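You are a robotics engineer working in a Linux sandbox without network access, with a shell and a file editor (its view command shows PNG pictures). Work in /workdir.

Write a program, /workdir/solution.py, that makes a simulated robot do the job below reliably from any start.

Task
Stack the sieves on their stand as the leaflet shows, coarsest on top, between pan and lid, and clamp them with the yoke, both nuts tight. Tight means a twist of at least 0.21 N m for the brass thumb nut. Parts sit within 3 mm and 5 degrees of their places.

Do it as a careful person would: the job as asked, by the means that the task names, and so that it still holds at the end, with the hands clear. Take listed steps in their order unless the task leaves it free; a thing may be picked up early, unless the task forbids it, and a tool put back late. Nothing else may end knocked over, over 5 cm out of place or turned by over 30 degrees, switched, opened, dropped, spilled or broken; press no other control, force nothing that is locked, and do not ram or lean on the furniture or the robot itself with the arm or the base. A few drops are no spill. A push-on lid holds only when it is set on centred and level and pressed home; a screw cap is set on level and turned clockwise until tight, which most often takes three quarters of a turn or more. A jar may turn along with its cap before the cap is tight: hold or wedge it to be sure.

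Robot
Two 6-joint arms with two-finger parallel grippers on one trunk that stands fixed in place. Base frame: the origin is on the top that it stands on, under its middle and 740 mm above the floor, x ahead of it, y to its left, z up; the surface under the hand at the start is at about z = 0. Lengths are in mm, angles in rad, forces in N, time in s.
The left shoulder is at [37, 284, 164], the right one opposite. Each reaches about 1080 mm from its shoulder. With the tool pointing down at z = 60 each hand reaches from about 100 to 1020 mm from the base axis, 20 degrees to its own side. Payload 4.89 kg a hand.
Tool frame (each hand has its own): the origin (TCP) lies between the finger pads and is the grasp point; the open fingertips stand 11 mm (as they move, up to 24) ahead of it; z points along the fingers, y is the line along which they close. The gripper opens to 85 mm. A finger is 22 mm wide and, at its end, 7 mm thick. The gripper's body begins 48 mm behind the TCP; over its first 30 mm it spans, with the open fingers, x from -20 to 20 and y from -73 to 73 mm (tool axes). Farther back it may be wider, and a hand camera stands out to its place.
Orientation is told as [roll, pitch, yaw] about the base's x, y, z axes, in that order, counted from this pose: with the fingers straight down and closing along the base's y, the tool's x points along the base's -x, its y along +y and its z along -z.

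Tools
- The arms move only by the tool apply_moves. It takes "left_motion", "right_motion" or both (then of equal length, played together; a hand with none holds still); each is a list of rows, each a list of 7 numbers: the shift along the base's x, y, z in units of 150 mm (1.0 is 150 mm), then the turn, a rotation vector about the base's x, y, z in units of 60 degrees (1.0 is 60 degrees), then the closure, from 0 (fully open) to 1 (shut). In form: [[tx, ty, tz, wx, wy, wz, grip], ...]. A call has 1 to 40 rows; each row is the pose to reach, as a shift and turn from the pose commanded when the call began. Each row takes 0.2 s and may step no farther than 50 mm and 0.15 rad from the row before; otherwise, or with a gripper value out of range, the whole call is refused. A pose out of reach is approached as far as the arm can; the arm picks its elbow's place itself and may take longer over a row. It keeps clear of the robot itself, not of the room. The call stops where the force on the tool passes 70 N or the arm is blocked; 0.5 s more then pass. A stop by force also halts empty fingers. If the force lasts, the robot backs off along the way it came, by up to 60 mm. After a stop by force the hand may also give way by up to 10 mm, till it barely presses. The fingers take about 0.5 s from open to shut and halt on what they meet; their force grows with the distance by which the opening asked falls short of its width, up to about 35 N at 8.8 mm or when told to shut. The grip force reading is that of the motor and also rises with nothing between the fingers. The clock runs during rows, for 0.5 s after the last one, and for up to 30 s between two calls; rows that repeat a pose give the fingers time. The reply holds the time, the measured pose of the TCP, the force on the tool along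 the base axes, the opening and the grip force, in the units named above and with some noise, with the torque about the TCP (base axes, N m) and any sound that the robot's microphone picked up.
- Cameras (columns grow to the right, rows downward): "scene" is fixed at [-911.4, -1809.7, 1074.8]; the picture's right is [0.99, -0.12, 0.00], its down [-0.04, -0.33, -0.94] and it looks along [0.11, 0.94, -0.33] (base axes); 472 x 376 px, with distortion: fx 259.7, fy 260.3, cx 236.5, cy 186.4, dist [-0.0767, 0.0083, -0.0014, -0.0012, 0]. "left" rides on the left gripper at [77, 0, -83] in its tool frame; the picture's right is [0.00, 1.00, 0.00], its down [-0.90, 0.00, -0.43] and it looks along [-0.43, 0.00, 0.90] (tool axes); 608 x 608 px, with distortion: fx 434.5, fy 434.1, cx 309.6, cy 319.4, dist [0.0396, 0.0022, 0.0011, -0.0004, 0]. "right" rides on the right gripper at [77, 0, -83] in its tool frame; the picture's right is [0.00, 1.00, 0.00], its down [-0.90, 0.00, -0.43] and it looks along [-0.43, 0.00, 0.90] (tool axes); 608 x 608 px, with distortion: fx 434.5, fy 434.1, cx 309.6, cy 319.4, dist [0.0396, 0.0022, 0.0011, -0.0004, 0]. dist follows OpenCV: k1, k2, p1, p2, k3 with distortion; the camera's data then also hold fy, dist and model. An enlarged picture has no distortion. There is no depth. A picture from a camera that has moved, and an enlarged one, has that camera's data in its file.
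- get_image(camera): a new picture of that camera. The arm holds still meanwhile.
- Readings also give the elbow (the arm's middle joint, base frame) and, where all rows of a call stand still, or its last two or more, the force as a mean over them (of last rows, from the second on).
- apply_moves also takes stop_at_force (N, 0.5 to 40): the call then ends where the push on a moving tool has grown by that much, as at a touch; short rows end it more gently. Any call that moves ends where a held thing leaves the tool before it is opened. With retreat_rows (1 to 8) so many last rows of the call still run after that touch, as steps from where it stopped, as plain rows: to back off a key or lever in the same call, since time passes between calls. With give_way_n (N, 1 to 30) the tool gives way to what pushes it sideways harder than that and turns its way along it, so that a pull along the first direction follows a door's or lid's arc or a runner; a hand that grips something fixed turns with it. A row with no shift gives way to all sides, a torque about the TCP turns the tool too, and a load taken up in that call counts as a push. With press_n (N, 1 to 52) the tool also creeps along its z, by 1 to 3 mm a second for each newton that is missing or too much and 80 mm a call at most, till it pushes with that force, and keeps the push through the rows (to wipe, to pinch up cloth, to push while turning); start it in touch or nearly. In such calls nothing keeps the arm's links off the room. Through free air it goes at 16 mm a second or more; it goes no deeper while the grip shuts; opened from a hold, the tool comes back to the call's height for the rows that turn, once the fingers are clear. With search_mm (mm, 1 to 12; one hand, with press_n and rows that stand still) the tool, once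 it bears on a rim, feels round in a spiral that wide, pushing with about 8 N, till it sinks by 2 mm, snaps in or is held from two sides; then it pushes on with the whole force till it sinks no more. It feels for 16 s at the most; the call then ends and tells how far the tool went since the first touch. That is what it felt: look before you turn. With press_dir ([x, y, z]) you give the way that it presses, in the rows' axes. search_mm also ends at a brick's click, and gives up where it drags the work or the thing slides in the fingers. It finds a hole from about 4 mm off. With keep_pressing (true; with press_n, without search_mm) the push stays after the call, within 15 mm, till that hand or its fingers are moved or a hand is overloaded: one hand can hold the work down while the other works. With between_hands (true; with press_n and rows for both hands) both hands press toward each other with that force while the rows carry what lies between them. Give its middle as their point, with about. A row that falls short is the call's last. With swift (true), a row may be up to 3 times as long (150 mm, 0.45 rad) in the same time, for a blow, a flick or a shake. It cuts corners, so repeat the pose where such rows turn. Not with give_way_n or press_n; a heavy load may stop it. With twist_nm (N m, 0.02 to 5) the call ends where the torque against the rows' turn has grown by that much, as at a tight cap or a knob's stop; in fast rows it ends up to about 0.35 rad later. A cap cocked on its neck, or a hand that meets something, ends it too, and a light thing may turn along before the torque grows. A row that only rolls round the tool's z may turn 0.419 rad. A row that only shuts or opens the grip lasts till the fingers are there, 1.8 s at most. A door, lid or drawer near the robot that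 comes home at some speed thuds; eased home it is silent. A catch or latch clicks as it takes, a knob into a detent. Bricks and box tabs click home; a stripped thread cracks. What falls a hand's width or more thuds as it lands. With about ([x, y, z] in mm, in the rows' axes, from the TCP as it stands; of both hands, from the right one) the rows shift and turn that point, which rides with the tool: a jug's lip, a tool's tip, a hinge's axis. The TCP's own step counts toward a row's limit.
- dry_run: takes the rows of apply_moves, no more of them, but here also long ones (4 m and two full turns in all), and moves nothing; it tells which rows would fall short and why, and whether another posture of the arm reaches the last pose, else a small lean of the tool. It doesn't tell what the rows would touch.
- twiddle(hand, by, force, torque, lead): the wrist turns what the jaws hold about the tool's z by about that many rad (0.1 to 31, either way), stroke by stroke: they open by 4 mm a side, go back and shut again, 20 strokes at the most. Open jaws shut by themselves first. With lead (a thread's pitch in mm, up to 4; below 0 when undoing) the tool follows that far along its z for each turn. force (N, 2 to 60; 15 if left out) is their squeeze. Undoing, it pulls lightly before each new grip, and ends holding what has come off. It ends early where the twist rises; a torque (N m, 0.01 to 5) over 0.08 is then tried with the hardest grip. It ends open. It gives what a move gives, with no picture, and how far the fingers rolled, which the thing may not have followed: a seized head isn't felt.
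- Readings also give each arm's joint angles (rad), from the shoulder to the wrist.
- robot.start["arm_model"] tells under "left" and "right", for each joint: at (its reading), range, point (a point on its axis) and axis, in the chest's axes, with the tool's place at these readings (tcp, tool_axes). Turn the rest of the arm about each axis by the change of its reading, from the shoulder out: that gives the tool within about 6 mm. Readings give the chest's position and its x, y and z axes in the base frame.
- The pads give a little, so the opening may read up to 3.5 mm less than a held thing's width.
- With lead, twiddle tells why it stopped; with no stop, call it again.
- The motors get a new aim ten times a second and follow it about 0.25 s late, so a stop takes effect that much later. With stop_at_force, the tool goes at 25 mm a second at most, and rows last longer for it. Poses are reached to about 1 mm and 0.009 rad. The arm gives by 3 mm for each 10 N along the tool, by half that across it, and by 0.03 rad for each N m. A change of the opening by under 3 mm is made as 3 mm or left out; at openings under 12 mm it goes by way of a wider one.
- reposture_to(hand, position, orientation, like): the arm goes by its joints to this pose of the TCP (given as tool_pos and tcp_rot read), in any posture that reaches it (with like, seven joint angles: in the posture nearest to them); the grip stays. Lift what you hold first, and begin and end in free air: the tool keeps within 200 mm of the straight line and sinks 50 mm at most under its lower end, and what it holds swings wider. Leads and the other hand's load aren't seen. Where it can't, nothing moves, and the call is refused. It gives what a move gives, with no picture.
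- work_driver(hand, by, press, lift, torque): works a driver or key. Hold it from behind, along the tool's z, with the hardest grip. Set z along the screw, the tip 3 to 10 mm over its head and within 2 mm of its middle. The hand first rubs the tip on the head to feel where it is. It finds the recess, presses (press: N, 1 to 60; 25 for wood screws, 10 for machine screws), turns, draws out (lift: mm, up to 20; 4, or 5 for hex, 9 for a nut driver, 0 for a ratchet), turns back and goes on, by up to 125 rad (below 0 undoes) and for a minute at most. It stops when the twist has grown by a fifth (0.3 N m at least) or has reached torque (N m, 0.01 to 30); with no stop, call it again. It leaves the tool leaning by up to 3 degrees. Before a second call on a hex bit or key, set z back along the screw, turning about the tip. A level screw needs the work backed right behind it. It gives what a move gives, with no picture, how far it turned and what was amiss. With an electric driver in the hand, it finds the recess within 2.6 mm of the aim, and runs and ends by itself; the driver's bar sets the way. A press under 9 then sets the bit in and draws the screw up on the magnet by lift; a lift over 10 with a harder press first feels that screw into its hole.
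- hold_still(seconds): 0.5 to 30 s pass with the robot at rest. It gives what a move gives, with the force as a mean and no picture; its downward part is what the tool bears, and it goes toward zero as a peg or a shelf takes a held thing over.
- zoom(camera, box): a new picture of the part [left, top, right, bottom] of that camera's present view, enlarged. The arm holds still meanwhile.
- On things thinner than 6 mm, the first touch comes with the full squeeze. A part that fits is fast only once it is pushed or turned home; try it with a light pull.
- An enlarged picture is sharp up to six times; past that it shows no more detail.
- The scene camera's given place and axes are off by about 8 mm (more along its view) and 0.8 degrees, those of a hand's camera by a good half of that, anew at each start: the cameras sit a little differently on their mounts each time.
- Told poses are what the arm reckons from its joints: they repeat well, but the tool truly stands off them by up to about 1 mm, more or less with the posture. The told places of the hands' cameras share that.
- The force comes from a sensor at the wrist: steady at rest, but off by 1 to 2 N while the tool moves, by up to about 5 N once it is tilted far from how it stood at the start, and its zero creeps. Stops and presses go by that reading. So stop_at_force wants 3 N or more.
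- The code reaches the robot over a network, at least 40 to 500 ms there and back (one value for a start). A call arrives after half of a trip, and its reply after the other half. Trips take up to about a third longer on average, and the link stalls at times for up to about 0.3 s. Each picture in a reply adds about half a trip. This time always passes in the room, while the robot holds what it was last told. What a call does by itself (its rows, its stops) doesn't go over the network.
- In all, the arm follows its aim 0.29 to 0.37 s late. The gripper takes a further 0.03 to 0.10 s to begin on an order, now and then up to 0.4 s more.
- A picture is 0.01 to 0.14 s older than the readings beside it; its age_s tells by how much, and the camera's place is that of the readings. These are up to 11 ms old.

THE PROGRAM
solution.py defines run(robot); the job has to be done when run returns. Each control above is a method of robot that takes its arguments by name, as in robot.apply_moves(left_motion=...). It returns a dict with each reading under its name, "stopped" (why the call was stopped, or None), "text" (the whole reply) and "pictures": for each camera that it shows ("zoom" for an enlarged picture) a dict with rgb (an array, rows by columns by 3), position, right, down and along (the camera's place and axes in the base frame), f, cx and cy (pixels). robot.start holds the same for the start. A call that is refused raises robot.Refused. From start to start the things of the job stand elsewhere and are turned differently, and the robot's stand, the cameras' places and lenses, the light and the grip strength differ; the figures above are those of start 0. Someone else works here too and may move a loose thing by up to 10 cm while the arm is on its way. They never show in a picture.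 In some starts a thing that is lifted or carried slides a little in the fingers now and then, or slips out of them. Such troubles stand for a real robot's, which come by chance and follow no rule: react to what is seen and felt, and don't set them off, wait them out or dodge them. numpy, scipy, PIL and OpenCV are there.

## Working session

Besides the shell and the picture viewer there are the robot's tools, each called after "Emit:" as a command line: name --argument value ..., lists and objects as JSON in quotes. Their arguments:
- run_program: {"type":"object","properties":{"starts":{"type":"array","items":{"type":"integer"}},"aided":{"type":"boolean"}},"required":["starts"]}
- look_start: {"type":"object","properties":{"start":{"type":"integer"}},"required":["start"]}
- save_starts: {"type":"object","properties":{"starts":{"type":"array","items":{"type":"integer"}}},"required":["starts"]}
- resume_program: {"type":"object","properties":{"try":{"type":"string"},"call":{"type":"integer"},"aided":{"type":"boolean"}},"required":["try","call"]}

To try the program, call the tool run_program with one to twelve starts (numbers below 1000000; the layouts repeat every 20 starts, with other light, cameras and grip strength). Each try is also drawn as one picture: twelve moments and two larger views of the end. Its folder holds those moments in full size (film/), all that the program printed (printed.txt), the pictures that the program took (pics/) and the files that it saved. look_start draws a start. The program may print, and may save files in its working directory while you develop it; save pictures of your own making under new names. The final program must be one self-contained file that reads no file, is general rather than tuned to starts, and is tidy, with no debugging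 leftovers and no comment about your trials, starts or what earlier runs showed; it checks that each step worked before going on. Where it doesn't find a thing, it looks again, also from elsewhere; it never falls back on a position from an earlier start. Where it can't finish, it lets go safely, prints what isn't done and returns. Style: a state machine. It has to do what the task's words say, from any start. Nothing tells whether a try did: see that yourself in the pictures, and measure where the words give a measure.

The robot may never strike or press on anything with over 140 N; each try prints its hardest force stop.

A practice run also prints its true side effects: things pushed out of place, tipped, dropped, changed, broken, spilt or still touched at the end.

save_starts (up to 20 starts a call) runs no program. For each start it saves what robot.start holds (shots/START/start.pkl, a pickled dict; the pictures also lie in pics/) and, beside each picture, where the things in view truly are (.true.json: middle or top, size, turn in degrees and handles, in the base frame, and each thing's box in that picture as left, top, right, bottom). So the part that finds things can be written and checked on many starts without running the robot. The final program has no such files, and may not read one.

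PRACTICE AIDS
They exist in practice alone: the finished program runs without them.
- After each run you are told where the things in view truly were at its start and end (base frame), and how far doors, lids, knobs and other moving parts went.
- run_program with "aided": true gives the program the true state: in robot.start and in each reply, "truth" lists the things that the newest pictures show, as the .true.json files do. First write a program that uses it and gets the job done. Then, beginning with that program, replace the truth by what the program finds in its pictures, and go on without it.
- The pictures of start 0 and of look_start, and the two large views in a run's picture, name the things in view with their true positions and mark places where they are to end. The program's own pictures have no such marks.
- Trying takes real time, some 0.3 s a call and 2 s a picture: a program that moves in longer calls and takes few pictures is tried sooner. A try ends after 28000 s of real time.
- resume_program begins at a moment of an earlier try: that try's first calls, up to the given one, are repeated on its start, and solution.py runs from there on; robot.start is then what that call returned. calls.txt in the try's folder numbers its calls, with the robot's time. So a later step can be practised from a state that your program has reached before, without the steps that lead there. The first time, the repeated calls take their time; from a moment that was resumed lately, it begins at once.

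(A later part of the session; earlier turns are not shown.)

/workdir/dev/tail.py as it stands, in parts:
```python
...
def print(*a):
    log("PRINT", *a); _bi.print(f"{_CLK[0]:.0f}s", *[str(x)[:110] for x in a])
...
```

Emit:
run_program --starts '[200,201,202,203,204,205,206,207,208,209]'

```text
start 200: the program ran to its end; ended at 1033 s after 446 calls; force stops 0; side effects: none; picture: runs/030_start200/film.png
truly, at the start (base frame, mm): sieve stand middle [305.0, -40.0, 112.0], turned -90.0 degrees; receiver pan middle [327.0, -247.0, 22.0], turned -90.0 degrees; blue sieve middle [437.0, 303.0, 22.0], turned -120.0 degrees; green sieve middle [461.0, -247.0, 22.0], turned -103.0 degrees; yellow sieve middle [297.0, 167.0, 22.0], turned -86.0 degrees; red sieve middle [437.0, 167.0, 22.0], turned -69.0 degrees; black sieve middle [297.0, 303.0, 22.0], turned -52.0 degrees; sieve lid middle [461.0, -383.0, 23.0], turned -90.0 degrees; clamp yoke middle [234.0, -315.0, 17.0], turned -90.0 degrees; sieve stack leaflet middle [647.0, -81.0, 133.0], turned -91.0 degrees; sieve tray middle [365.0, 235.0, 5.0], turned -90.0 degrees; sieve clamp tray middle [365.0, -315.0, 6.0], turned -90.0 degrees
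truly, at the end (base frame, mm): sieve stand middle [305.0, -40.0, 112.0], turned -90.0 degrees; receiver pan middle [305.0, -40.0, 40.0], turned -40.0 degrees; blue sieve middle [305.0, -39.0, 67.0], turned -91.0 degrees; green sieve middle [305.0, -39.0, 94.0], turned -89.0 degrees; yellow sieve middle [305.0, -39.0, 121.0], turned -92.0 degrees; red sieve middle [305.0, -40.0, 148.0], turned -90.0 degrees; black sieve middle [305.0, -40.0, 175.0], turned -91.0 degrees; clamp yoke middle [305.0, -39.0, 202.0], turned -90.0 degrees; sieve clamp tray middle [365.0, -315.0, 6.0], turned -90.0 degrees
truly, parts that move: card tray right inner wall turns from 90 (shut) to 0 (open) degrees: 0 at the start, 0 to 0 on the way, 0 at the end
carry: the green sieve has slid too far in the fingers
The stack is built and clamped.

start 201: the program ran to its end; ended at 990 s after 415 calls; force stops 0; side effects: none; picture: runs/030_start201/film.png
truly, at the start (base frame, mm): sieve stand middle [318.0, -55.0, 112.0], turned -87.0 degrees; receiver pan middle [320.0, -259.0, 22.0], turned -86.0 degrees; blue sieve middle [437.0, 303.0, 22.0], turned -120.0 degrees; green sieve middle [454.0, -251.0, 22.0], turned -99.0 degrees; yellow sieve middle [297.0, 167.0, 22.0], turned -86.0 degrees; red sieve middle [437.0, 167.0, 22.0], turned -69.0 degrees; black sieve middle [297.0, 303.0, 22.0], turned -52.0 degrees; sieve lid middle [462.0, -387.0, 23.0], turned -86.0 degrees; clamp yoke middle [232.0, -333.0, 17.0], turned -86.0 degrees; sieve stack leaflet middle [656.0, -62.0, 133.0], turned -92.0 degrees; sieve tray middle [365.0, 235.0, 5.0], turned -90.0 degrees; sieve clamp tray middle [362.0, -325.0, 6.0], turned -86.0 degrees
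truly, at the end (base frame, mm): sieve stand middle [318.0, -55.0, 112.0], turned -87.0 degrees; receiver pan middle [318.0, -55.0, 40.0], turned -36.0 degrees; blue sieve middle [318.0, -55.0, 67.0], turned -87.0 degrees; green sieve middle [318.0, -55.0, 94.0], turned -86.0 degrees; yellow sieve middle [318.0, -55.0, 121.0], turned -87.0 degrees; red sieve middle [318.0, -55.0, 148.0], turned -87.0 degrees; black sieve middle [319.0, -55.0, 175.0], turned -86.0 degrees; sieve lid middle [318.0, -55.0, 203.0], turned -35.0 degrees; clamp yoke middle [318.0, -55.0, 202.0], turned -87.0 degrees; brass thumb nut middle [314.0, 17.0, 216.0], turned 4.0 degrees; sieve clamp tray middle [362.0, -325.0, 6.0], turned -86.0 degrees
truly, parts that move: second window handle turns from 0 (shut) to 90 (open) degrees: 0 at the start, 0 to 0 on the way, 0 at the end; card tray right inner wall turns from 90 (shut) to 0 (open) degrees: 0 at the start, 0 to 0 on the way, 0 at the end
The stack is built and clamped.

start 202: the program ran to its end; ended at 908 s after 449 calls; force stops 0; side effects: none; picture: runs/030_start202/film.png
truly, at the start (base frame, mm): sieve stand middle [305.0, 10.0, 112.0], turned -90.0 degrees; receiver pan middle [327.0, -197.0, 22.0], turned -90.0 degrees; blue sieve middle [437.0, 353.0, 22.0], turned -120.0 degrees; green sieve middle [461.0, -197.0, 22.0], turned -103.0 degrees; yellow sieve middle [297.0, 217.0, 22.0], turned -86.0 degrees; red sieve middle [437.0, 217.0, 22.0], turned -69.0 degrees; black sieve middle [297.0, 353.0, 22.0], turned -52.0 degrees; sieve lid middle [461.0, -333.0, 23.0], turned -90.0 degrees; clamp yoke middle [234.0, -265.0, 17.0], turned -90.0 degrees; sieve stack leaflet middle [656.0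, -25.0, 133.0], turned -89.0 degrees; sieve tray middle [365.0, 285.0, 5.0], turned -90.0 degrees; sieve clamp tray middle [365.0, -265.0, 6.0], turned -90.0 degrees
truly, at the end (base frame, mm): sieve stand middle [305.0, 10.0, 112.0], turned -90.0 degrees; receiver pan middle [305.0, 10.0, 40.0], turned -43.0 degrees; blue sieve middle [305.0, 11.0, 67.0], turned -89.0 degrees; green sieve middle [306.0, 11.0, 94.0], turned -91.0 degrees; yellow sieve middle [306.0, 11.0, 121.0], turned -90.0 degrees; red sieve middle [306.0, 11.0, 148.0], turned -89.0 degrees; black sieve middle [306.0, 11.0, 175.0], turned -90.0 degrees; sieve lid middle [306.0, 11.0, 203.0], turned -42.0 degrees; clamp yoke middle [305.0, 11.0, 202.0], turned -90.0 degrees; sieve tray middle [365.0, 285.0, 5.0], turned -90.0 degrees; sieve clamp tray middle [365.0, -265.0, 6.0], turned -90.0 degrees
truly, parts that move: card tray right inner wall turns from 90 (shut) to 0 (open) degrees: 0 at the start, 0 to 0 on the way, 0 at the end
The stack is built and clamped.

start 203: the program ran to its end; ended at 957 s after 432 calls; force stops 0; side effects: none; picture: runs/030_start203/film.png
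truly, at the start (base frame, mm): sieve stand middle [318.0, -55.0, 112.0], turned -89.0 degrees; receiver pan middle [327.0, -247.0, 22.0], turned -90.0 degrees; blue sieve middle [437.0, 303.0, 22.0], turned -120.0 degrees; green sieve middle [461.0, -247.0, 22.0], turned -103.0 degrees; yellow sieve middle [297.0, 167.0, 22.0], turned -86.0 degrees; red sieve middle [437.0, 167.0, 22.0], turned -69.0 degrees; black sieve middle [297.0, 303.0, 22.0], turned -52.0 degrees; sieve lid middle [461.0, -383.0, 23.0], turned -90.0 degrees; clamp yoke middle [234.0, -315.0, 17.0], turned -90.0 degrees; sieve clamp tray middle [365.0, -315.0, 6.0], turned -90.0 degrees; sieve stack leaflet middle [664.0, 26.0, 133.0], turned -89.0 degrees; sieve tray middle [365.0, 235.0, 5.0], turned -90.0 degrees
truly, at the end (base frame, mm): sieve stand middle [318.0, -56.0, 112.0], turned -89.0 degrees; receiver pan middle [318.0, -56.0, 40.0], turned -51.0 degrees; blue sieve middle [318.0, -55.0, 67.0], turned -89.0 degrees; green sieve middle [318.0, -55.0, 94.0], turned -89.0 degrees; yellow sieve middle [318.0, -55.0, 121.0], turned -90.0 degrees; red sieve middle [318.0, -55.0, 148.0], turned -88.0 degrees; black sieve middle [317.0, -55.0, 175.0], turned -89.0 degrees; sieve lid middle [317.0, -55.0, 203.0], turned -29.0 degrees; clamp yoke middle [318.0, -55.0, 202.0], turned -89.0 degrees; sieve clamp tray middle [365.0, -315.0, 6.0], turned -90.0 degrees
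truly, parts that move: card tray right front ear turns from 90 (shut) to 0 (open) degrees: 0 at the start, 0 to 0 on the way, 0 at the end; card tray right outer wall turns from 90 (shut) to 0 (open) degrees: 0 at the start, 0 to 0 on the way, 0 at the end; card tray right back ear turns from 90 (shut) to 0 (open) degrees: 0 at the start, 0 to 0 on the way, 0 at the end; card tray right inner wall turns from 90 (shut) to 0 (open) degrees: 0 at the start, 0 to 0 on the way, 0 at the end
The stack is built and clamped.

start 204: the program ran to its end; ended at 999 s after 410 calls; force stops 0; side effects: none; picture: runs/030_start204/film.png
truly, at the start (base frame, mm): sieve stand middle [307.0, -53.0, 112.0], turned -91.0 degrees; receiver pan middle [327.0, -247.0, 22.0], turned -90.0 degrees; blue sieve middle [437.0, 303.0, 22.0], turned -120.0 degrees; green sieve middle [461.0, -247.0, 22.0], turned -103.0 degrees; red sieve middle [437.0, 167.0, 22.0], turned -69.0 degrees; black sieve middle [297.0, 303.0, 22.0], turned -52.0 degrees; sieve lid middle [461.0, -383.0, 23.0], turned -90.0 degrees; clamp yoke middle [234.0, -315.0, 17.0], turned -90.0 degrees; sieve stack leaflet middle [651.0, -91.0, 133.0], turned -93.0 degrees; sieve tray middle [365.0, 235.0, 5.0], turned -90.0 degrees; sieve clamp tray middle [365.0, -315.0, 6.0], turned -90.0 degrees
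truly, at the end (base frame, mm): sieve stand middle [307.0, -53.0, 112.0], turned -91.0 degrees; receiver pan middle [307.0, -52.0, 40.0], turned -56.0 degrees; blue sieve middle [307.0, -52.0, 67.0], turned -90.0 degrees; green sieve middle [307.0, -52.0, 94.0], turned -92.0 degrees; yellow sieve middle [307.0, -52.0, 121.0], turned -91.0 degrees; red sieve middle [308.0, -52.0, 148.0], turned -89.0 degrees; black sieve middle [308.0, -52.0, 175.0], turned -91.0 degrees; sieve lid middle [308.0, -52.0, 203.0], turned -27.0 degrees; clamp yoke middle [307.0, -53.0, 202.0], turned -91.0 degrees; sieve clamp tray middle [365.0, -315.0, 6.0], turned -90.0 degrees
truly, parts that move: card tray right outer wall turns from 90 (shut) to 0 (open) degrees: 0 at the start, 0 to 0 on the way, 0 at the end; card tray right inner wall turns from 90 (shut) to 0 (open) degrees: 0 at the start, 0 to 0 on the way, 0 at the end
The stack is built and clamped.

start 205: the program ran to its end; ended at 898 s after 443 calls; force stops 0; side effects: none; picture: runs/030_start205/film.png
truly, at the start (base frame, mm): sieve stand middle [305.0, -90.0, 112.0], turned -90.0 degrees; receiver pan middle [331.0, -304.0, 22.0], turned -89.0 degrees; blue sieve middle [442.0, 253.0, 22.0], turned -120.0 degrees; green sieve middle [465.0, -302.0, 22.0], turned -102.0 degrees; yellow sieve middle [302.0, 118.0, 22.0], turned -86.0 degrees; red sieve middle [442.0, 117.0, 22.0], turned -69.0 degrees; sieve lid middle [467.0, -438.0, 23.0], turned -89.0 degrees; clamp yoke middle [239.0, -373.0, 17.0], turned -89.0 degrees; brass thumb nut middle [332.0, -414.0, 12.0], turned 91.0 degrees; brass thumb nut middle [333.0, -474.0, 12.0], turned 91.0 degrees; sieve stack leaflet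 middle [655.0, 26.0, 133.0], turned -87.0 degrees; sieve tray middle [370.0, 186.0, 5.0], turned -90.0 degrees; sieve clamp tray middle [370.0, -371.0, 6.0], turned -89.0 degrees
truly, at the end (base frame, mm): sieve stand middle [305.0, -90.0, 112.0], turned -90.0 degrees; receiver pan middle [305.0, -90.0, 40.0], turned -31.0 degrees; blue sieve middle [305.0, -90.0, 67.0], turned -89.0 degrees; green sieve middle [305.0, -90.0, 94.0], turned -90.0 degrees; yellow sieve middle [305.0, -90.0, 121.0], turned -92.0 degrees; red sieve middle [305.0, -91.0, 148.0], turned -92.0 degrees; black sieve middle [306.0, -91.0, 175.0], turned -89.0 degrees; sieve lid middle [306.0, -91.0, 203.0], turned -41.0 degrees; clamp yoke middle [305.0, -91.0, 202.0], turned -90.0 degrees; sieve clamp tray middle [370.0, -371.0, 6.0], turned -89.0 degrees
truly, parts that move: card tray right inner wall turns from 90 (shut) to 0 (open) degrees: 0 at the start, 0 to 0 on the way, 0 at the end
approach: the blue sieve isn't where it was
The stack is built and clamped.

start 206: the program ran to its end; ended at 885 s after 416 calls; force stops 0; side effects: none; picture: runs/030_start206/film.png
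truly, at the start (base frame, mm): sieve stand middle [319.0, -25.0, 112.0], turned -92.0 degrees; receiver pan middle [328.0, -246.0, 22.0], turned -93.0 degrees; blue sieve middle [437.0, 303.0, 22.0], turned -120.0 degrees; green sieve middle [462.0, -252.0, 22.0], turned -106.0 degrees; yellow sieve middle [297.0, 167.0, 22.0], turned -86.0 degrees; red sieve middle [437.0, 167.0, 22.0], turned -69.0 degrees; black sieve middle [297.0, 303.0, 22.0], turned -52.0 degrees; sieve lid middle [463.0, -398.0, 23.0], turned 162.0 degrees; clamp yoke middle [232.0, -310.0, 17.0], turned -93.0 degrees; sieve stack leaflet middle [645.0, -44.0, 133.0], turned -89.0 degrees; sieve tray middle [365.0, 235.0, 5.0], turned -90.0 degrees; sieve clamp tray middle [363.0, -315.0, 6.0], turned -93.0 degrees
truly, at the end (base frame, mm): sieve stand middle [318.0, -25.0, 112.0], turned -92.0 degrees; receiver pan middle [318.0, -25.0, 40.0], turned -46.0 degrees; blue sieve middle [319.0, -25.0, 67.0], turned -92.0 degrees; green sieve middle [319.0, -25.0, 94.0], turned -92.0 degrees; yellow sieve middle [319.0, -25.0, 121.0], turned -92.0 degrees; red sieve middle [320.0, -25.0, 148.0], turned -90.0 degrees; black sieve middle [320.0, -26.0, 175.0], turned -92.0 degrees; sieve lid middle [320.0, -25.0, 203.0], turned -139.0 degrees; clamp yoke middle [318.0, -25.0, 202.0], turned -92.0 degrees; brass thumb nut middle [315.0, -97.0, 216.0], turned 53.0 degrees; brass thumb nut middle [321.0, 47.0, 216.0], turned 157.0 degrees; sieve clamp tray middle [363.0, -315.0, 6.0], turned -93.0 degrees
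truly, parts that move: card tray right inner wall turns from 90 (shut) to 0 (open) degrees: 0 at the start, 0 to 0 on the way, 0 at the end
The stack is built and clamped.

start 207: the program ran to its end; ended at 952 s after 439 calls; force stops 0; side effects: none; picture: runs/030_start207/film.png
truly, at the start (base frame, mm): sieve stand middle [309.0, 13.0, 112.0], turned -92.0 degrees; receiver pan middle [326.0, -192.0, 22.0], turned -88.0 degrees; blue sieve middle [437.0, 353.0, 22.0], turned -120.0 degrees; green sieve middle [460.0, -186.0, 22.0], turned -101.0 degrees; red sieve middle [437.0, 217.0, 22.0], turned -69.0 degrees; black sieve middle [297.0, 353.0, 22.0], turned -52.0 degrees; sieve lid middle [465.0, -322.0, 23.0], turned -88.0 degrees; clamp yoke middle [236.0, -263.0, 17.0], turned -88.0 degrees; sieve stack leaflet middle [659.0, -28.0, 133.0], turned -92.0 degrees; sieve clamp tray middle [367.0, -258.0, 6.0], turned -88.0 degrees; sieve tray middle [365.0, 285.0, 5.0], turned -90.0 degrees
truly, at the end (base frame, mm): sieve stand middle [309.0, 13.0, 112.0], turned -92.0 degrees; receiver pan middle [309.0, 13.0, 40.0], turned -41.0 degrees; blue sieve middle [310.0, 13.0, 67.0], turned -92.0 degrees; green sieve middle [310.0, 13.0, 94.0], turned -92.0 degrees; yellow sieve middle [310.0, 13.0, 121.0], turned -92.0 degrees; red sieve middle [310.0, 14.0, 148.0], turned -92.0 degrees; black sieve middle [310.0, 14.0, 175.0], turned -91.0 degrees; sieve lid middle [309.0, 14.0, 203.0], turned -43.0 degrees; clamp yoke middle [309.0, 13.0, 202.0], turned -92.0 degrees; sieve tray middle [365.0, 285.0, 5.0], turned -90.0 degrees; sieve clamp tray middle [367.0, -258.0, 6.0], turned -88.0 degrees
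truly, parts that move: card tray right outer wall turns from 90 (shut) to 0 (open) degrees: 0 at the start, 0 to 0 on the way, 0 at the end; card tray right inner wall turns from 90 (shut) to 0 (open) degrees: 0 at the start, 0 to 0 on the way, 0 at the end
inspect: the lid sits 2.3 mm and 0 degrees off
The stack is built and clamped.

start 208: the program ran to its end; ended at 1076 s after 491 calls; force stops 0; side effects: none; picture: runs/030_start208/film.png
truly, at the start (base frame, mm): sieve stand middle [305.0, 60.0, 112.0], turned -90.0 degrees; receiver pan middle [327.0, -143.0, 22.0], turned -92.0 degrees; blue sieve middle [437.0, 403.0, 22.0], turned -120.0 degrees; green sieve middle [460.0, -148.0, 22.0], turned -105.0 degrees; yellow sieve middle [297.0, 267.0, 22.0], turned -86.0 degrees; red sieve middle [437.0, 267.0, 22.0], turned -69.0 degrees; sieve lid middle [456.0, -284.0, 23.0], turned -92.0 degrees; clamp yoke middle [231.0, -208.0, 17.0], turned -92.0 degrees; sieve stack leaflet middle [654.0, 39.0, 133.0], turned -88.0 degrees; sieve clamp tray middle [362.0, -213.0, 6.0], turned -92.0 degrees
truly, at the end (base frame, mm): sieve stand middle [305.0, 60.0, 112.0], turned -90.0 degrees; receiver pan middle [305.0, 60.0, 40.0], turned -45.0 degrees; blue sieve middle [305.0, 60.0, 67.0], turned -89.0 degrees; green sieve middle [305.0, 60.0, 94.0], turned -91.0 degrees; yellow sieve middle [306.0, 60.0, 121.0], turned -91.0 degrees; red sieve middle [306.0, 60.0, 148.0], turned -91.0 degrees; black sieve middle [305.0, 60.0, 175.0], turned -89.0 degrees; clamp yoke middle [305.0, 60.0, 202.0], turned 90.0 degrees; sieve tray middle [365.0, 335.0, 5.0], turned -90.0 degrees
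truly, parts that move: card tray front wall turns from 90 (shut) to 0 (open) degrees: 0 at the start, 0 to 0 on the way, 0 at the end; card tray right front ear turns from 90 (shut) to 0 (open) degrees: 0 at the start, 0 to 0 on the way, 0 at the end; card tray back wall turns from 90 (shut) to 0 (open) degrees: 0 at the start, 0 to 0 on the way, 0 at the end; card tray right outer wall turns from 90 (shut) to 0 (open) degrees: 0 at the start, 0 to 0 on the way, 0 at the end; card tray right back ear turns from 90 (shut) to 0 (open) degrees: 0 at the start, 0 to 0 on the way, 0 at the end; card tray right inner wall turns from 90 (shut) to 0 (open) degrees: 0 at the start, 0 to 0 on the way, 0 at the end
aim: the blue sieve has slid too far in the fingers
approach: the blue sieve isn't where it was
carry: the move was stopped in row 4 (right hand): the held thing left the tool; the commanded pose is now the measured one
The stack is built and clamped.

start 209: the program ran to its end; ended at 954 s after 483 calls; force stops 0; side effects: none; picture: runs/030_start209/film.png
truly, at the start (base frame, mm): sieve stand middle [316.0, -46.0, 112.0], turned -90.0 degrees; receiver pan middle [327.0, -234.0, 22.0], turned -90.0 degrees; blue sieve middle [440.0, 306.0, 22.0], turned -120.0 degrees; green sieve middle [461.0, -235.0, 22.0], turned -103.0 degrees; yellow sieve middle [300.0, 171.0, 22.0], turned -86.0 degrees; red sieve middle [457.0, 156.0, 22.0], turned 178.0 degrees; black sieve middle [300.0, 307.0, 22.0], turned -52.0 degrees; sieve lid middle [461.0, -371.0, 23.0], turned -90.0 degrees; clamp yoke middle [234.0, -302.0, 17.0], turned -90.0 degrees; sieve stack leaflet middle [650.0, -22.0, 133.0], turned -87.0 degrees; sieve clamp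 tray middle [365.0, -302.0, 6.0], turned -90.0 degrees; sieve tray middle [368.0, 239.0, 5.0], turned -90.0 degrees
truly, at the end (base frame, mm): sieve stand middle [315.0, -46.0, 112.0], turned -90.0 degrees; receiver pan middle [315.0, -46.0, 40.0], turned -59.0 degrees; blue sieve middle [315.0, -47.0, 67.0], turned -91.0 degrees; green sieve middle [316.0, -47.0, 94.0], turned -88.0 degrees; yellow sieve middle [316.0, -47.0, 121.0], turned -90.0 degrees; red sieve middle [315.0, -46.0, 148.0], turned 89.0 degrees; black sieve middle [315.0, -46.0, 175.0], turned -90.0 degrees; sieve lid middle [315.0, -46.0, 203.0], turned -42.0 degrees; clamp yoke middle [315.0, -46.0, 202.0], turned -90.0 degrees; sieve clamp tray middle [365.0, -302.0, 6.0], turned -90.0 degrees; sieve tray middle [368.0, 239.0, 5.0], turned -90.0 degrees
truly, parts that move: card tray right inner wall turns from 90 (shut) to 0 (open) degrees: 0 at the start, 0 to 0 on the way, 0 at the end
inspect: the red sieve sits 1.0 mm and 4 degrees off
inspect: the black sieve sits 0.7 mm and 5 degrees off
The stack is built and clamped.
```

```bash
cd /workdir && ls runs/030_start200 runs/030_start200/film; ls runs/030_start200/pics | wc -l; ls runs/030_start200/pics | tail -8; tail -22 runs/030_start200/calls.txt | cut -c1-260
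```

```text
runs/030_start200:
calls.txt
film
film.png
pics
printed.txt
solution.py

runs/030_start200/film:
00_0s.png
01_38s.png
02_60s.png
03_102s.png
04_146s.png
05_208s.png
06_259s.png
07_360s.png
08_498s.png
09_732s.png
10_887s.png
11_1033s.png
280
471_right.json
471_right.png
479_right.json
479_right.png
487_right.json
487_right.png
496_right.json
496_right.png
425 967.9 s apply_moves
426 969.0 s apply_moves
427 969.3 s get_image
428 984.5 s twiddle
429 985.9 s apply_moves
430 987.6 s apply_moves
431 988.8 s apply_moves
432 990.1 s apply_moves
433 991.3 s apply_moves
434 991.6 s get_image
435 1006.0 s twiddle
436 1007.3 s apply_moves
437 1009.3 s apply_moves
438 1010.5 s apply_moves
439 1011.8 s apply_moves
440 1012.9 s apply_moves
441 1014.1 s apply_moves
442 1015.3 s apply_moves
443 1015.6 s get_image
444 1027.6 s twiddle
445 1029.0 s apply_moves
446 1032.8 s apply_moves
```

View /workdir/runs/030_start208/film.png

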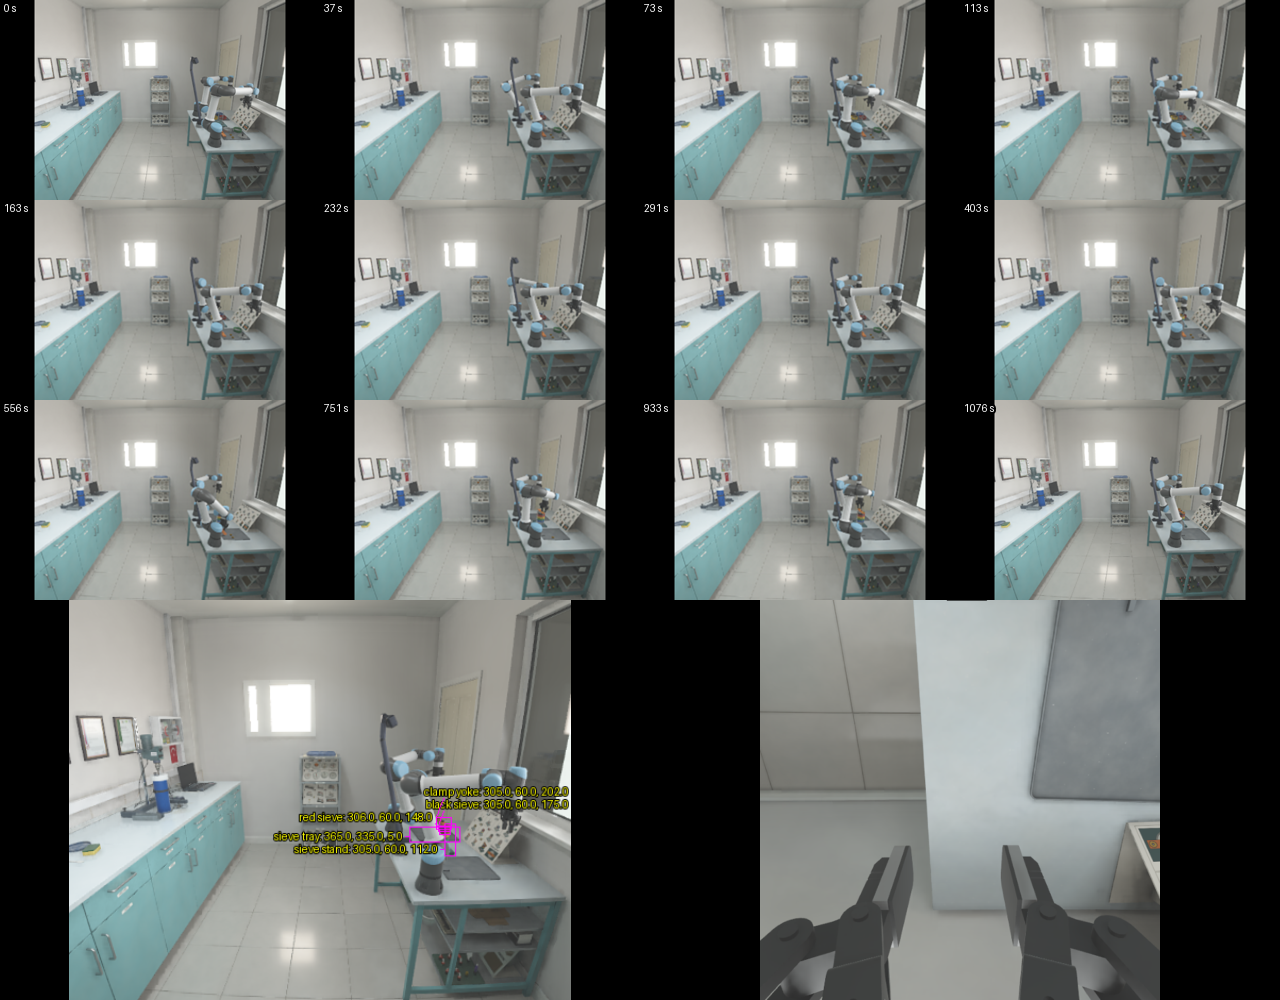

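```bash
cd /workdir && cat > dev/ends.py <<'EOF'
import glob,sys,cv2,numpy as np
ims=[]
for d in sorted(glob.glob(f'/workdir/runs/{sys.argv[1]}_*')):
    for f in sorted(glob.glob(d+'/pics/*.png'))[-2:]:
        im=cv2.resize(cv2.imread(f)[120:560,84:524],(300,300),interpolation=cv2.INTER_AREA); cv2.putText(im,d[-3:],(4,20),0,0.7,(0,0,0),2); ims.append(im)
c=6 if len(ims)>20 else 4
ims+=[ims[0]*0]*(-len(ims)%c)
cv2.imwrite('/workdir/pics/ends.png',np.vstack([np.hstack(ims[i:i+c]) for i in range(0,len(ims),c)]))
EOF
python3 dev/ends.py 030; grep -A3 "twiddle.*0.3" runs/029_start170/log.txt | grep twiddle | cut -c1-420 | tail -3
```

```text
 951.8 #425    twiddle {'hand': 'right', 'by': 12.0, 'force': 20, 'torque': 0.3, 'lead': 1.25} the twist at the wrist rose to the torque asked for [318.7, 38.0, 237.6] F [1.0, -0.2, -0.3] w 40.8 ['fingers rolled: 0.0', 'strokes: 2']
 976.4 #431    twiddle {'hand': 'right', 'by': 12.0, 'force': 20, 'torque': 0.3, 'lead': 1.25} the twist at the wrist rose to the torque asked for [314.5, -105.4, 236.5] F [0.2, -0.3, 0.2] w 42.0 ['fingers rolled: 1.274', 'strokes: 2']
 997.1 #439    twiddle {'hand': 'right', 'by': 12.0, 'force': 20, 'torque': 0.3, 'lead': 1.25} the twist at the wrist rose to the torque asked for [318.3, 37.3, 236.6] F [0.6, 0.5, 0.2] w 42.0 ['fingers rolled: 0.14', 'strokes: 2']
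```

View /workdir/pics/ends.png

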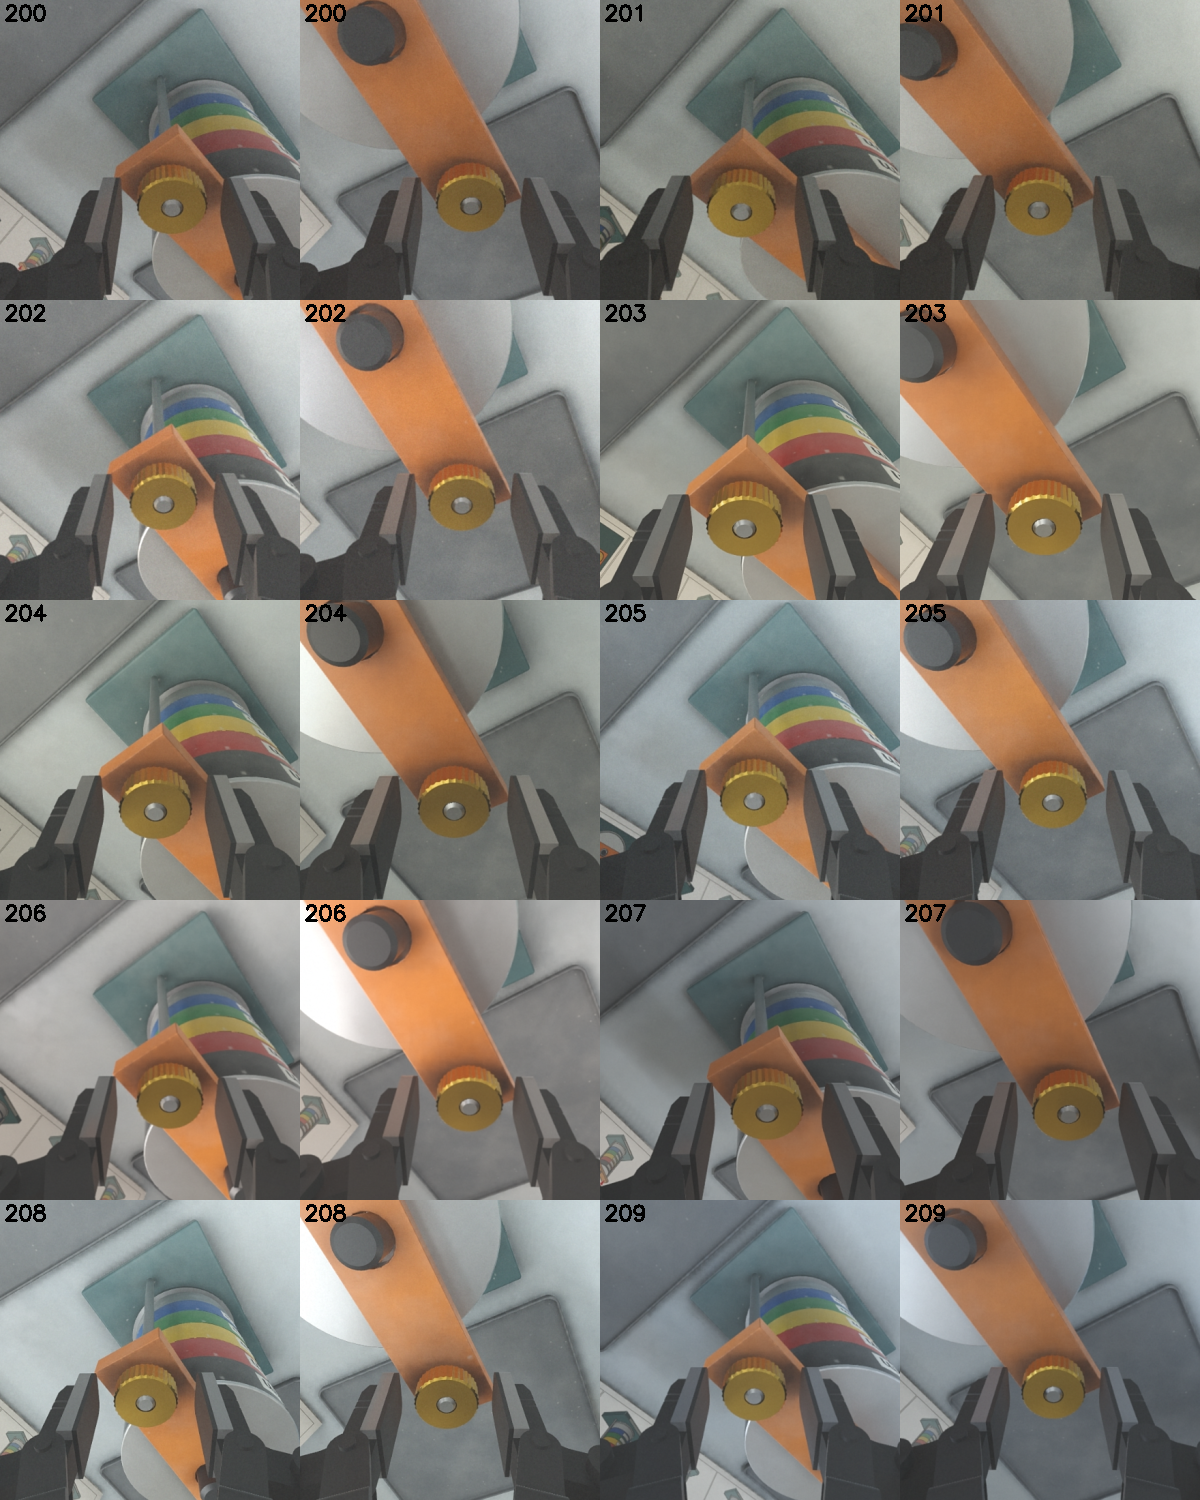

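```bash
cd /workdir && cp solution.py dev/final_v7.py && tail -4 runs/030_start208/calls.txt runs/030_start203/calls.txt && cat > solution.py <<'EOF'
import numpy as np
def run(robot):
    r = robot.start
    def nuts(r): return [(t["centre"], t["yaw"]) for t in r.get("truth", []) if "nut" in t["name"]]
    def go(rows): return robot.apply_moves(right_motion=[[float(x) for x in row] for row in rows])
    r = go([[0, 0, 0, 0, 0, 0, 0.5]] * 2)
    stand = [t for t in r["truth"] if t["name"] == "sieve stand"][0]
    for k in range(2):
        r = go([[0, 0, 0, 0, 0, 0, 1]] * 6); zero = r["right_torque"][2]
        print("nut", k, "width", r["right_width"], nuts(r))
        for i in range(10):
            r = go([[0, 0, 0, 0, 0, -0.012 / 1.047, 1]] * 3)
            twist = r["right_torque"][2] - zero
            print("  yaw", r["right_tcp_rot"][2], "twist", round(twist, 3), [y for c, y in nuts(r)])
            if abs(twist) > 0.27: break
        r = go([[0, 0, 0, 0, 0, 0, 0.5]] * 4)
        if k == 0:
            d = 2 * (np.array(stand["centre"][:2]) - r["right_tool_pos"][:2]); d *= 144 / np.linalg.norm(d) / 150
            rows = [[0, 0, 0.2, 0, 0, 0, 0.5], [0, 0, 0.3, 0, 0, 0, 0.5]] + [[*(d * j / 5), 0.3, 0, 0, 0, 0.5] for j in range(1, 6)] + [[*d, 0.3, 0, 0, 0, 0.5]] * 2 + [[*d, z, 0, 0, 0, 0.5] for z in (0.2, 0.1, 0, 0)]
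            r = go(rows)
EOF
```

```text
tail: option used in invalid context -- 4
```

Emit:
resume_program --try "030_start200" --call 444 --aided true

```text
start 200: the program crashed; ended at 1028 s after 0 calls; force stops 0; side effects: none; picture: runs/031_start200/film.png
truly, at the start (base frame, mm): sieve stand middle [305.0, -40.0, 112.0], turned -90.0 degrees; receiver pan middle [327.0, -247.0, 22.0], turned -90.0 degrees; blue sieve middle [437.0, 303.0, 22.0], turned -120.0 degrees; green sieve middle [461.0, -247.0, 22.0], turned -103.0 degrees; yellow sieve middle [297.0, 167.0, 22.0], turned -86.0 degrees; red sieve middle [437.0, 167.0, 22.0], turned -69.0 degrees; black sieve middle [297.0, 303.0, 22.0], turned -52.0 degrees; sieve lid middle [461.0, -383.0, 23.0], turned -90.0 degrees; clamp yoke middle [234.0, -315.0, 17.0], turned -90.0 degrees; sieve stack leaflet middle [647.0, -81.0, 133.0], turned -91.0 degrees; sieve tray middle [365.0, 235.0, 5.0], turned -90.0 degrees; sieve clamp tray middle [365.0, -315.0, 6.0], turned -90.0 degrees
truly, at the end (base frame, mm): sieve stand middle [305.0, -40.0, 112.0], turned -90.0 degrees; blue sieve middle [305.0, -39.0, 67.0], turned -91.0 degrees; red sieve middle [305.0, -40.0, 148.0], turned -90.0 degrees; sieve lid middle [305.0, -40.0, 203.0], turned -25.0 degrees; clamp yoke middle [305.0, -39.0, 202.0], turned -90.0 degrees; brass thumb nut middle [305.0, 32.0, 216.0], turned 14.0 degrees; sieve tray middle [365.0, 235.0, 5.0], turned -90.0 degrees; sieve stack leaflet middle [647.0, -81.0, 133.0], turned -91.0 degrees; sieve clamp tray middle [365.0, -315.0, 6.0], turned -90.0 degrees
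truly, parts that move: card tray right inner wall turns from 90 (shut) to 0 (open) degrees: 0 at the start, 0 to 0 on the way, 0 at the end
Traceback (most recent call last):
  File "solution.py", line 1668, in run
    Job(robot).run()
    ~~~^^^^^^^
  File "solution.py", line 1127, in __init__
    self.hands = [Hand(robot, "right"), Hand(robot, "left")]
                  ~~~~^^^^^^^^^^^^^^^^
  File "solution.py", line 856, in __init__
    first = self.view(robot.start["pictures"][name])
                      ~~~~~~~~~~~~~~~~~~~~~~~^^^^^^
KeyError: 'right'
```

```bash
cd /workdir && cp solution.py dev/twist_test.py && cp dev/final_v7.py solution.py && md5sum solution.py
```

```text
ddc437ad80ccf16a139be6a1751fee5e  solution.py
```

```bash
cd /workdir && md5sum solution.py dev/final_v7.py && wc -l solution.py && ls && ls -d */030* 2>/dev/null | head -20
```

```text
ddc437ad80ccf16a139be6a1751fee5e  solution.py
ddc437ad80ccf16a139be6a1751fee5e  dev/final_v7.py
1668 solution.py
dev
pics
runs
shots
solution.py
src
start0
runs/030_start200
runs/030_start201
runs/030_start202
runs/030_start203
runs/030_start204
runs/030_start205
runs/030_start206
runs/030_start207
runs/030_start208
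runs/030_start209
```

```bash
cd /workdir && d=$(find . -maxdepth 3 -type d -name '030_start200' | head -1); echo $d; ls $d; tail -n 30 $d/calls.txt; echo; tail -n 30 $d/printed.txt
```

```text
./runs/030_start200
calls.txt
film
film.png
pics
printed.txt
solution.py
417 930.8 s apply_moves
418 932.0 s apply_moves
419 933.4 s apply_moves
420 933.7 s get_image
421 961.6 s twiddle
422 963.0 s apply_moves
423 965.4 s apply_moves
424 966.5 s apply_moves
425 967.9 s apply_moves
426 969.0 s apply_moves
427 969.3 s get_image
428 984.5 s twiddle
429 985.9 s apply_moves
430 987.6 s apply_moves
431 988.8 s apply_moves
432 990.1 s apply_moves
433 991.3 s apply_moves
434 991.6 s get_image
435 1006.0 s twiddle
436 1007.3 s apply_moves
437 1009.3 s apply_moves
438 1010.5 s apply_moves
439 1011.8 s apply_moves
440 1012.9 s apply_moves
441 1014.1 s apply_moves
442 1015.3 s apply_moves
443 1015.6 s get_image
444 1027.6 s twiddle
445 1029.0 s apply_moves
446 1032.8 s apply_moves

carry: the green sieve has slid too far in the fingers
The stack is built and clamped.
```

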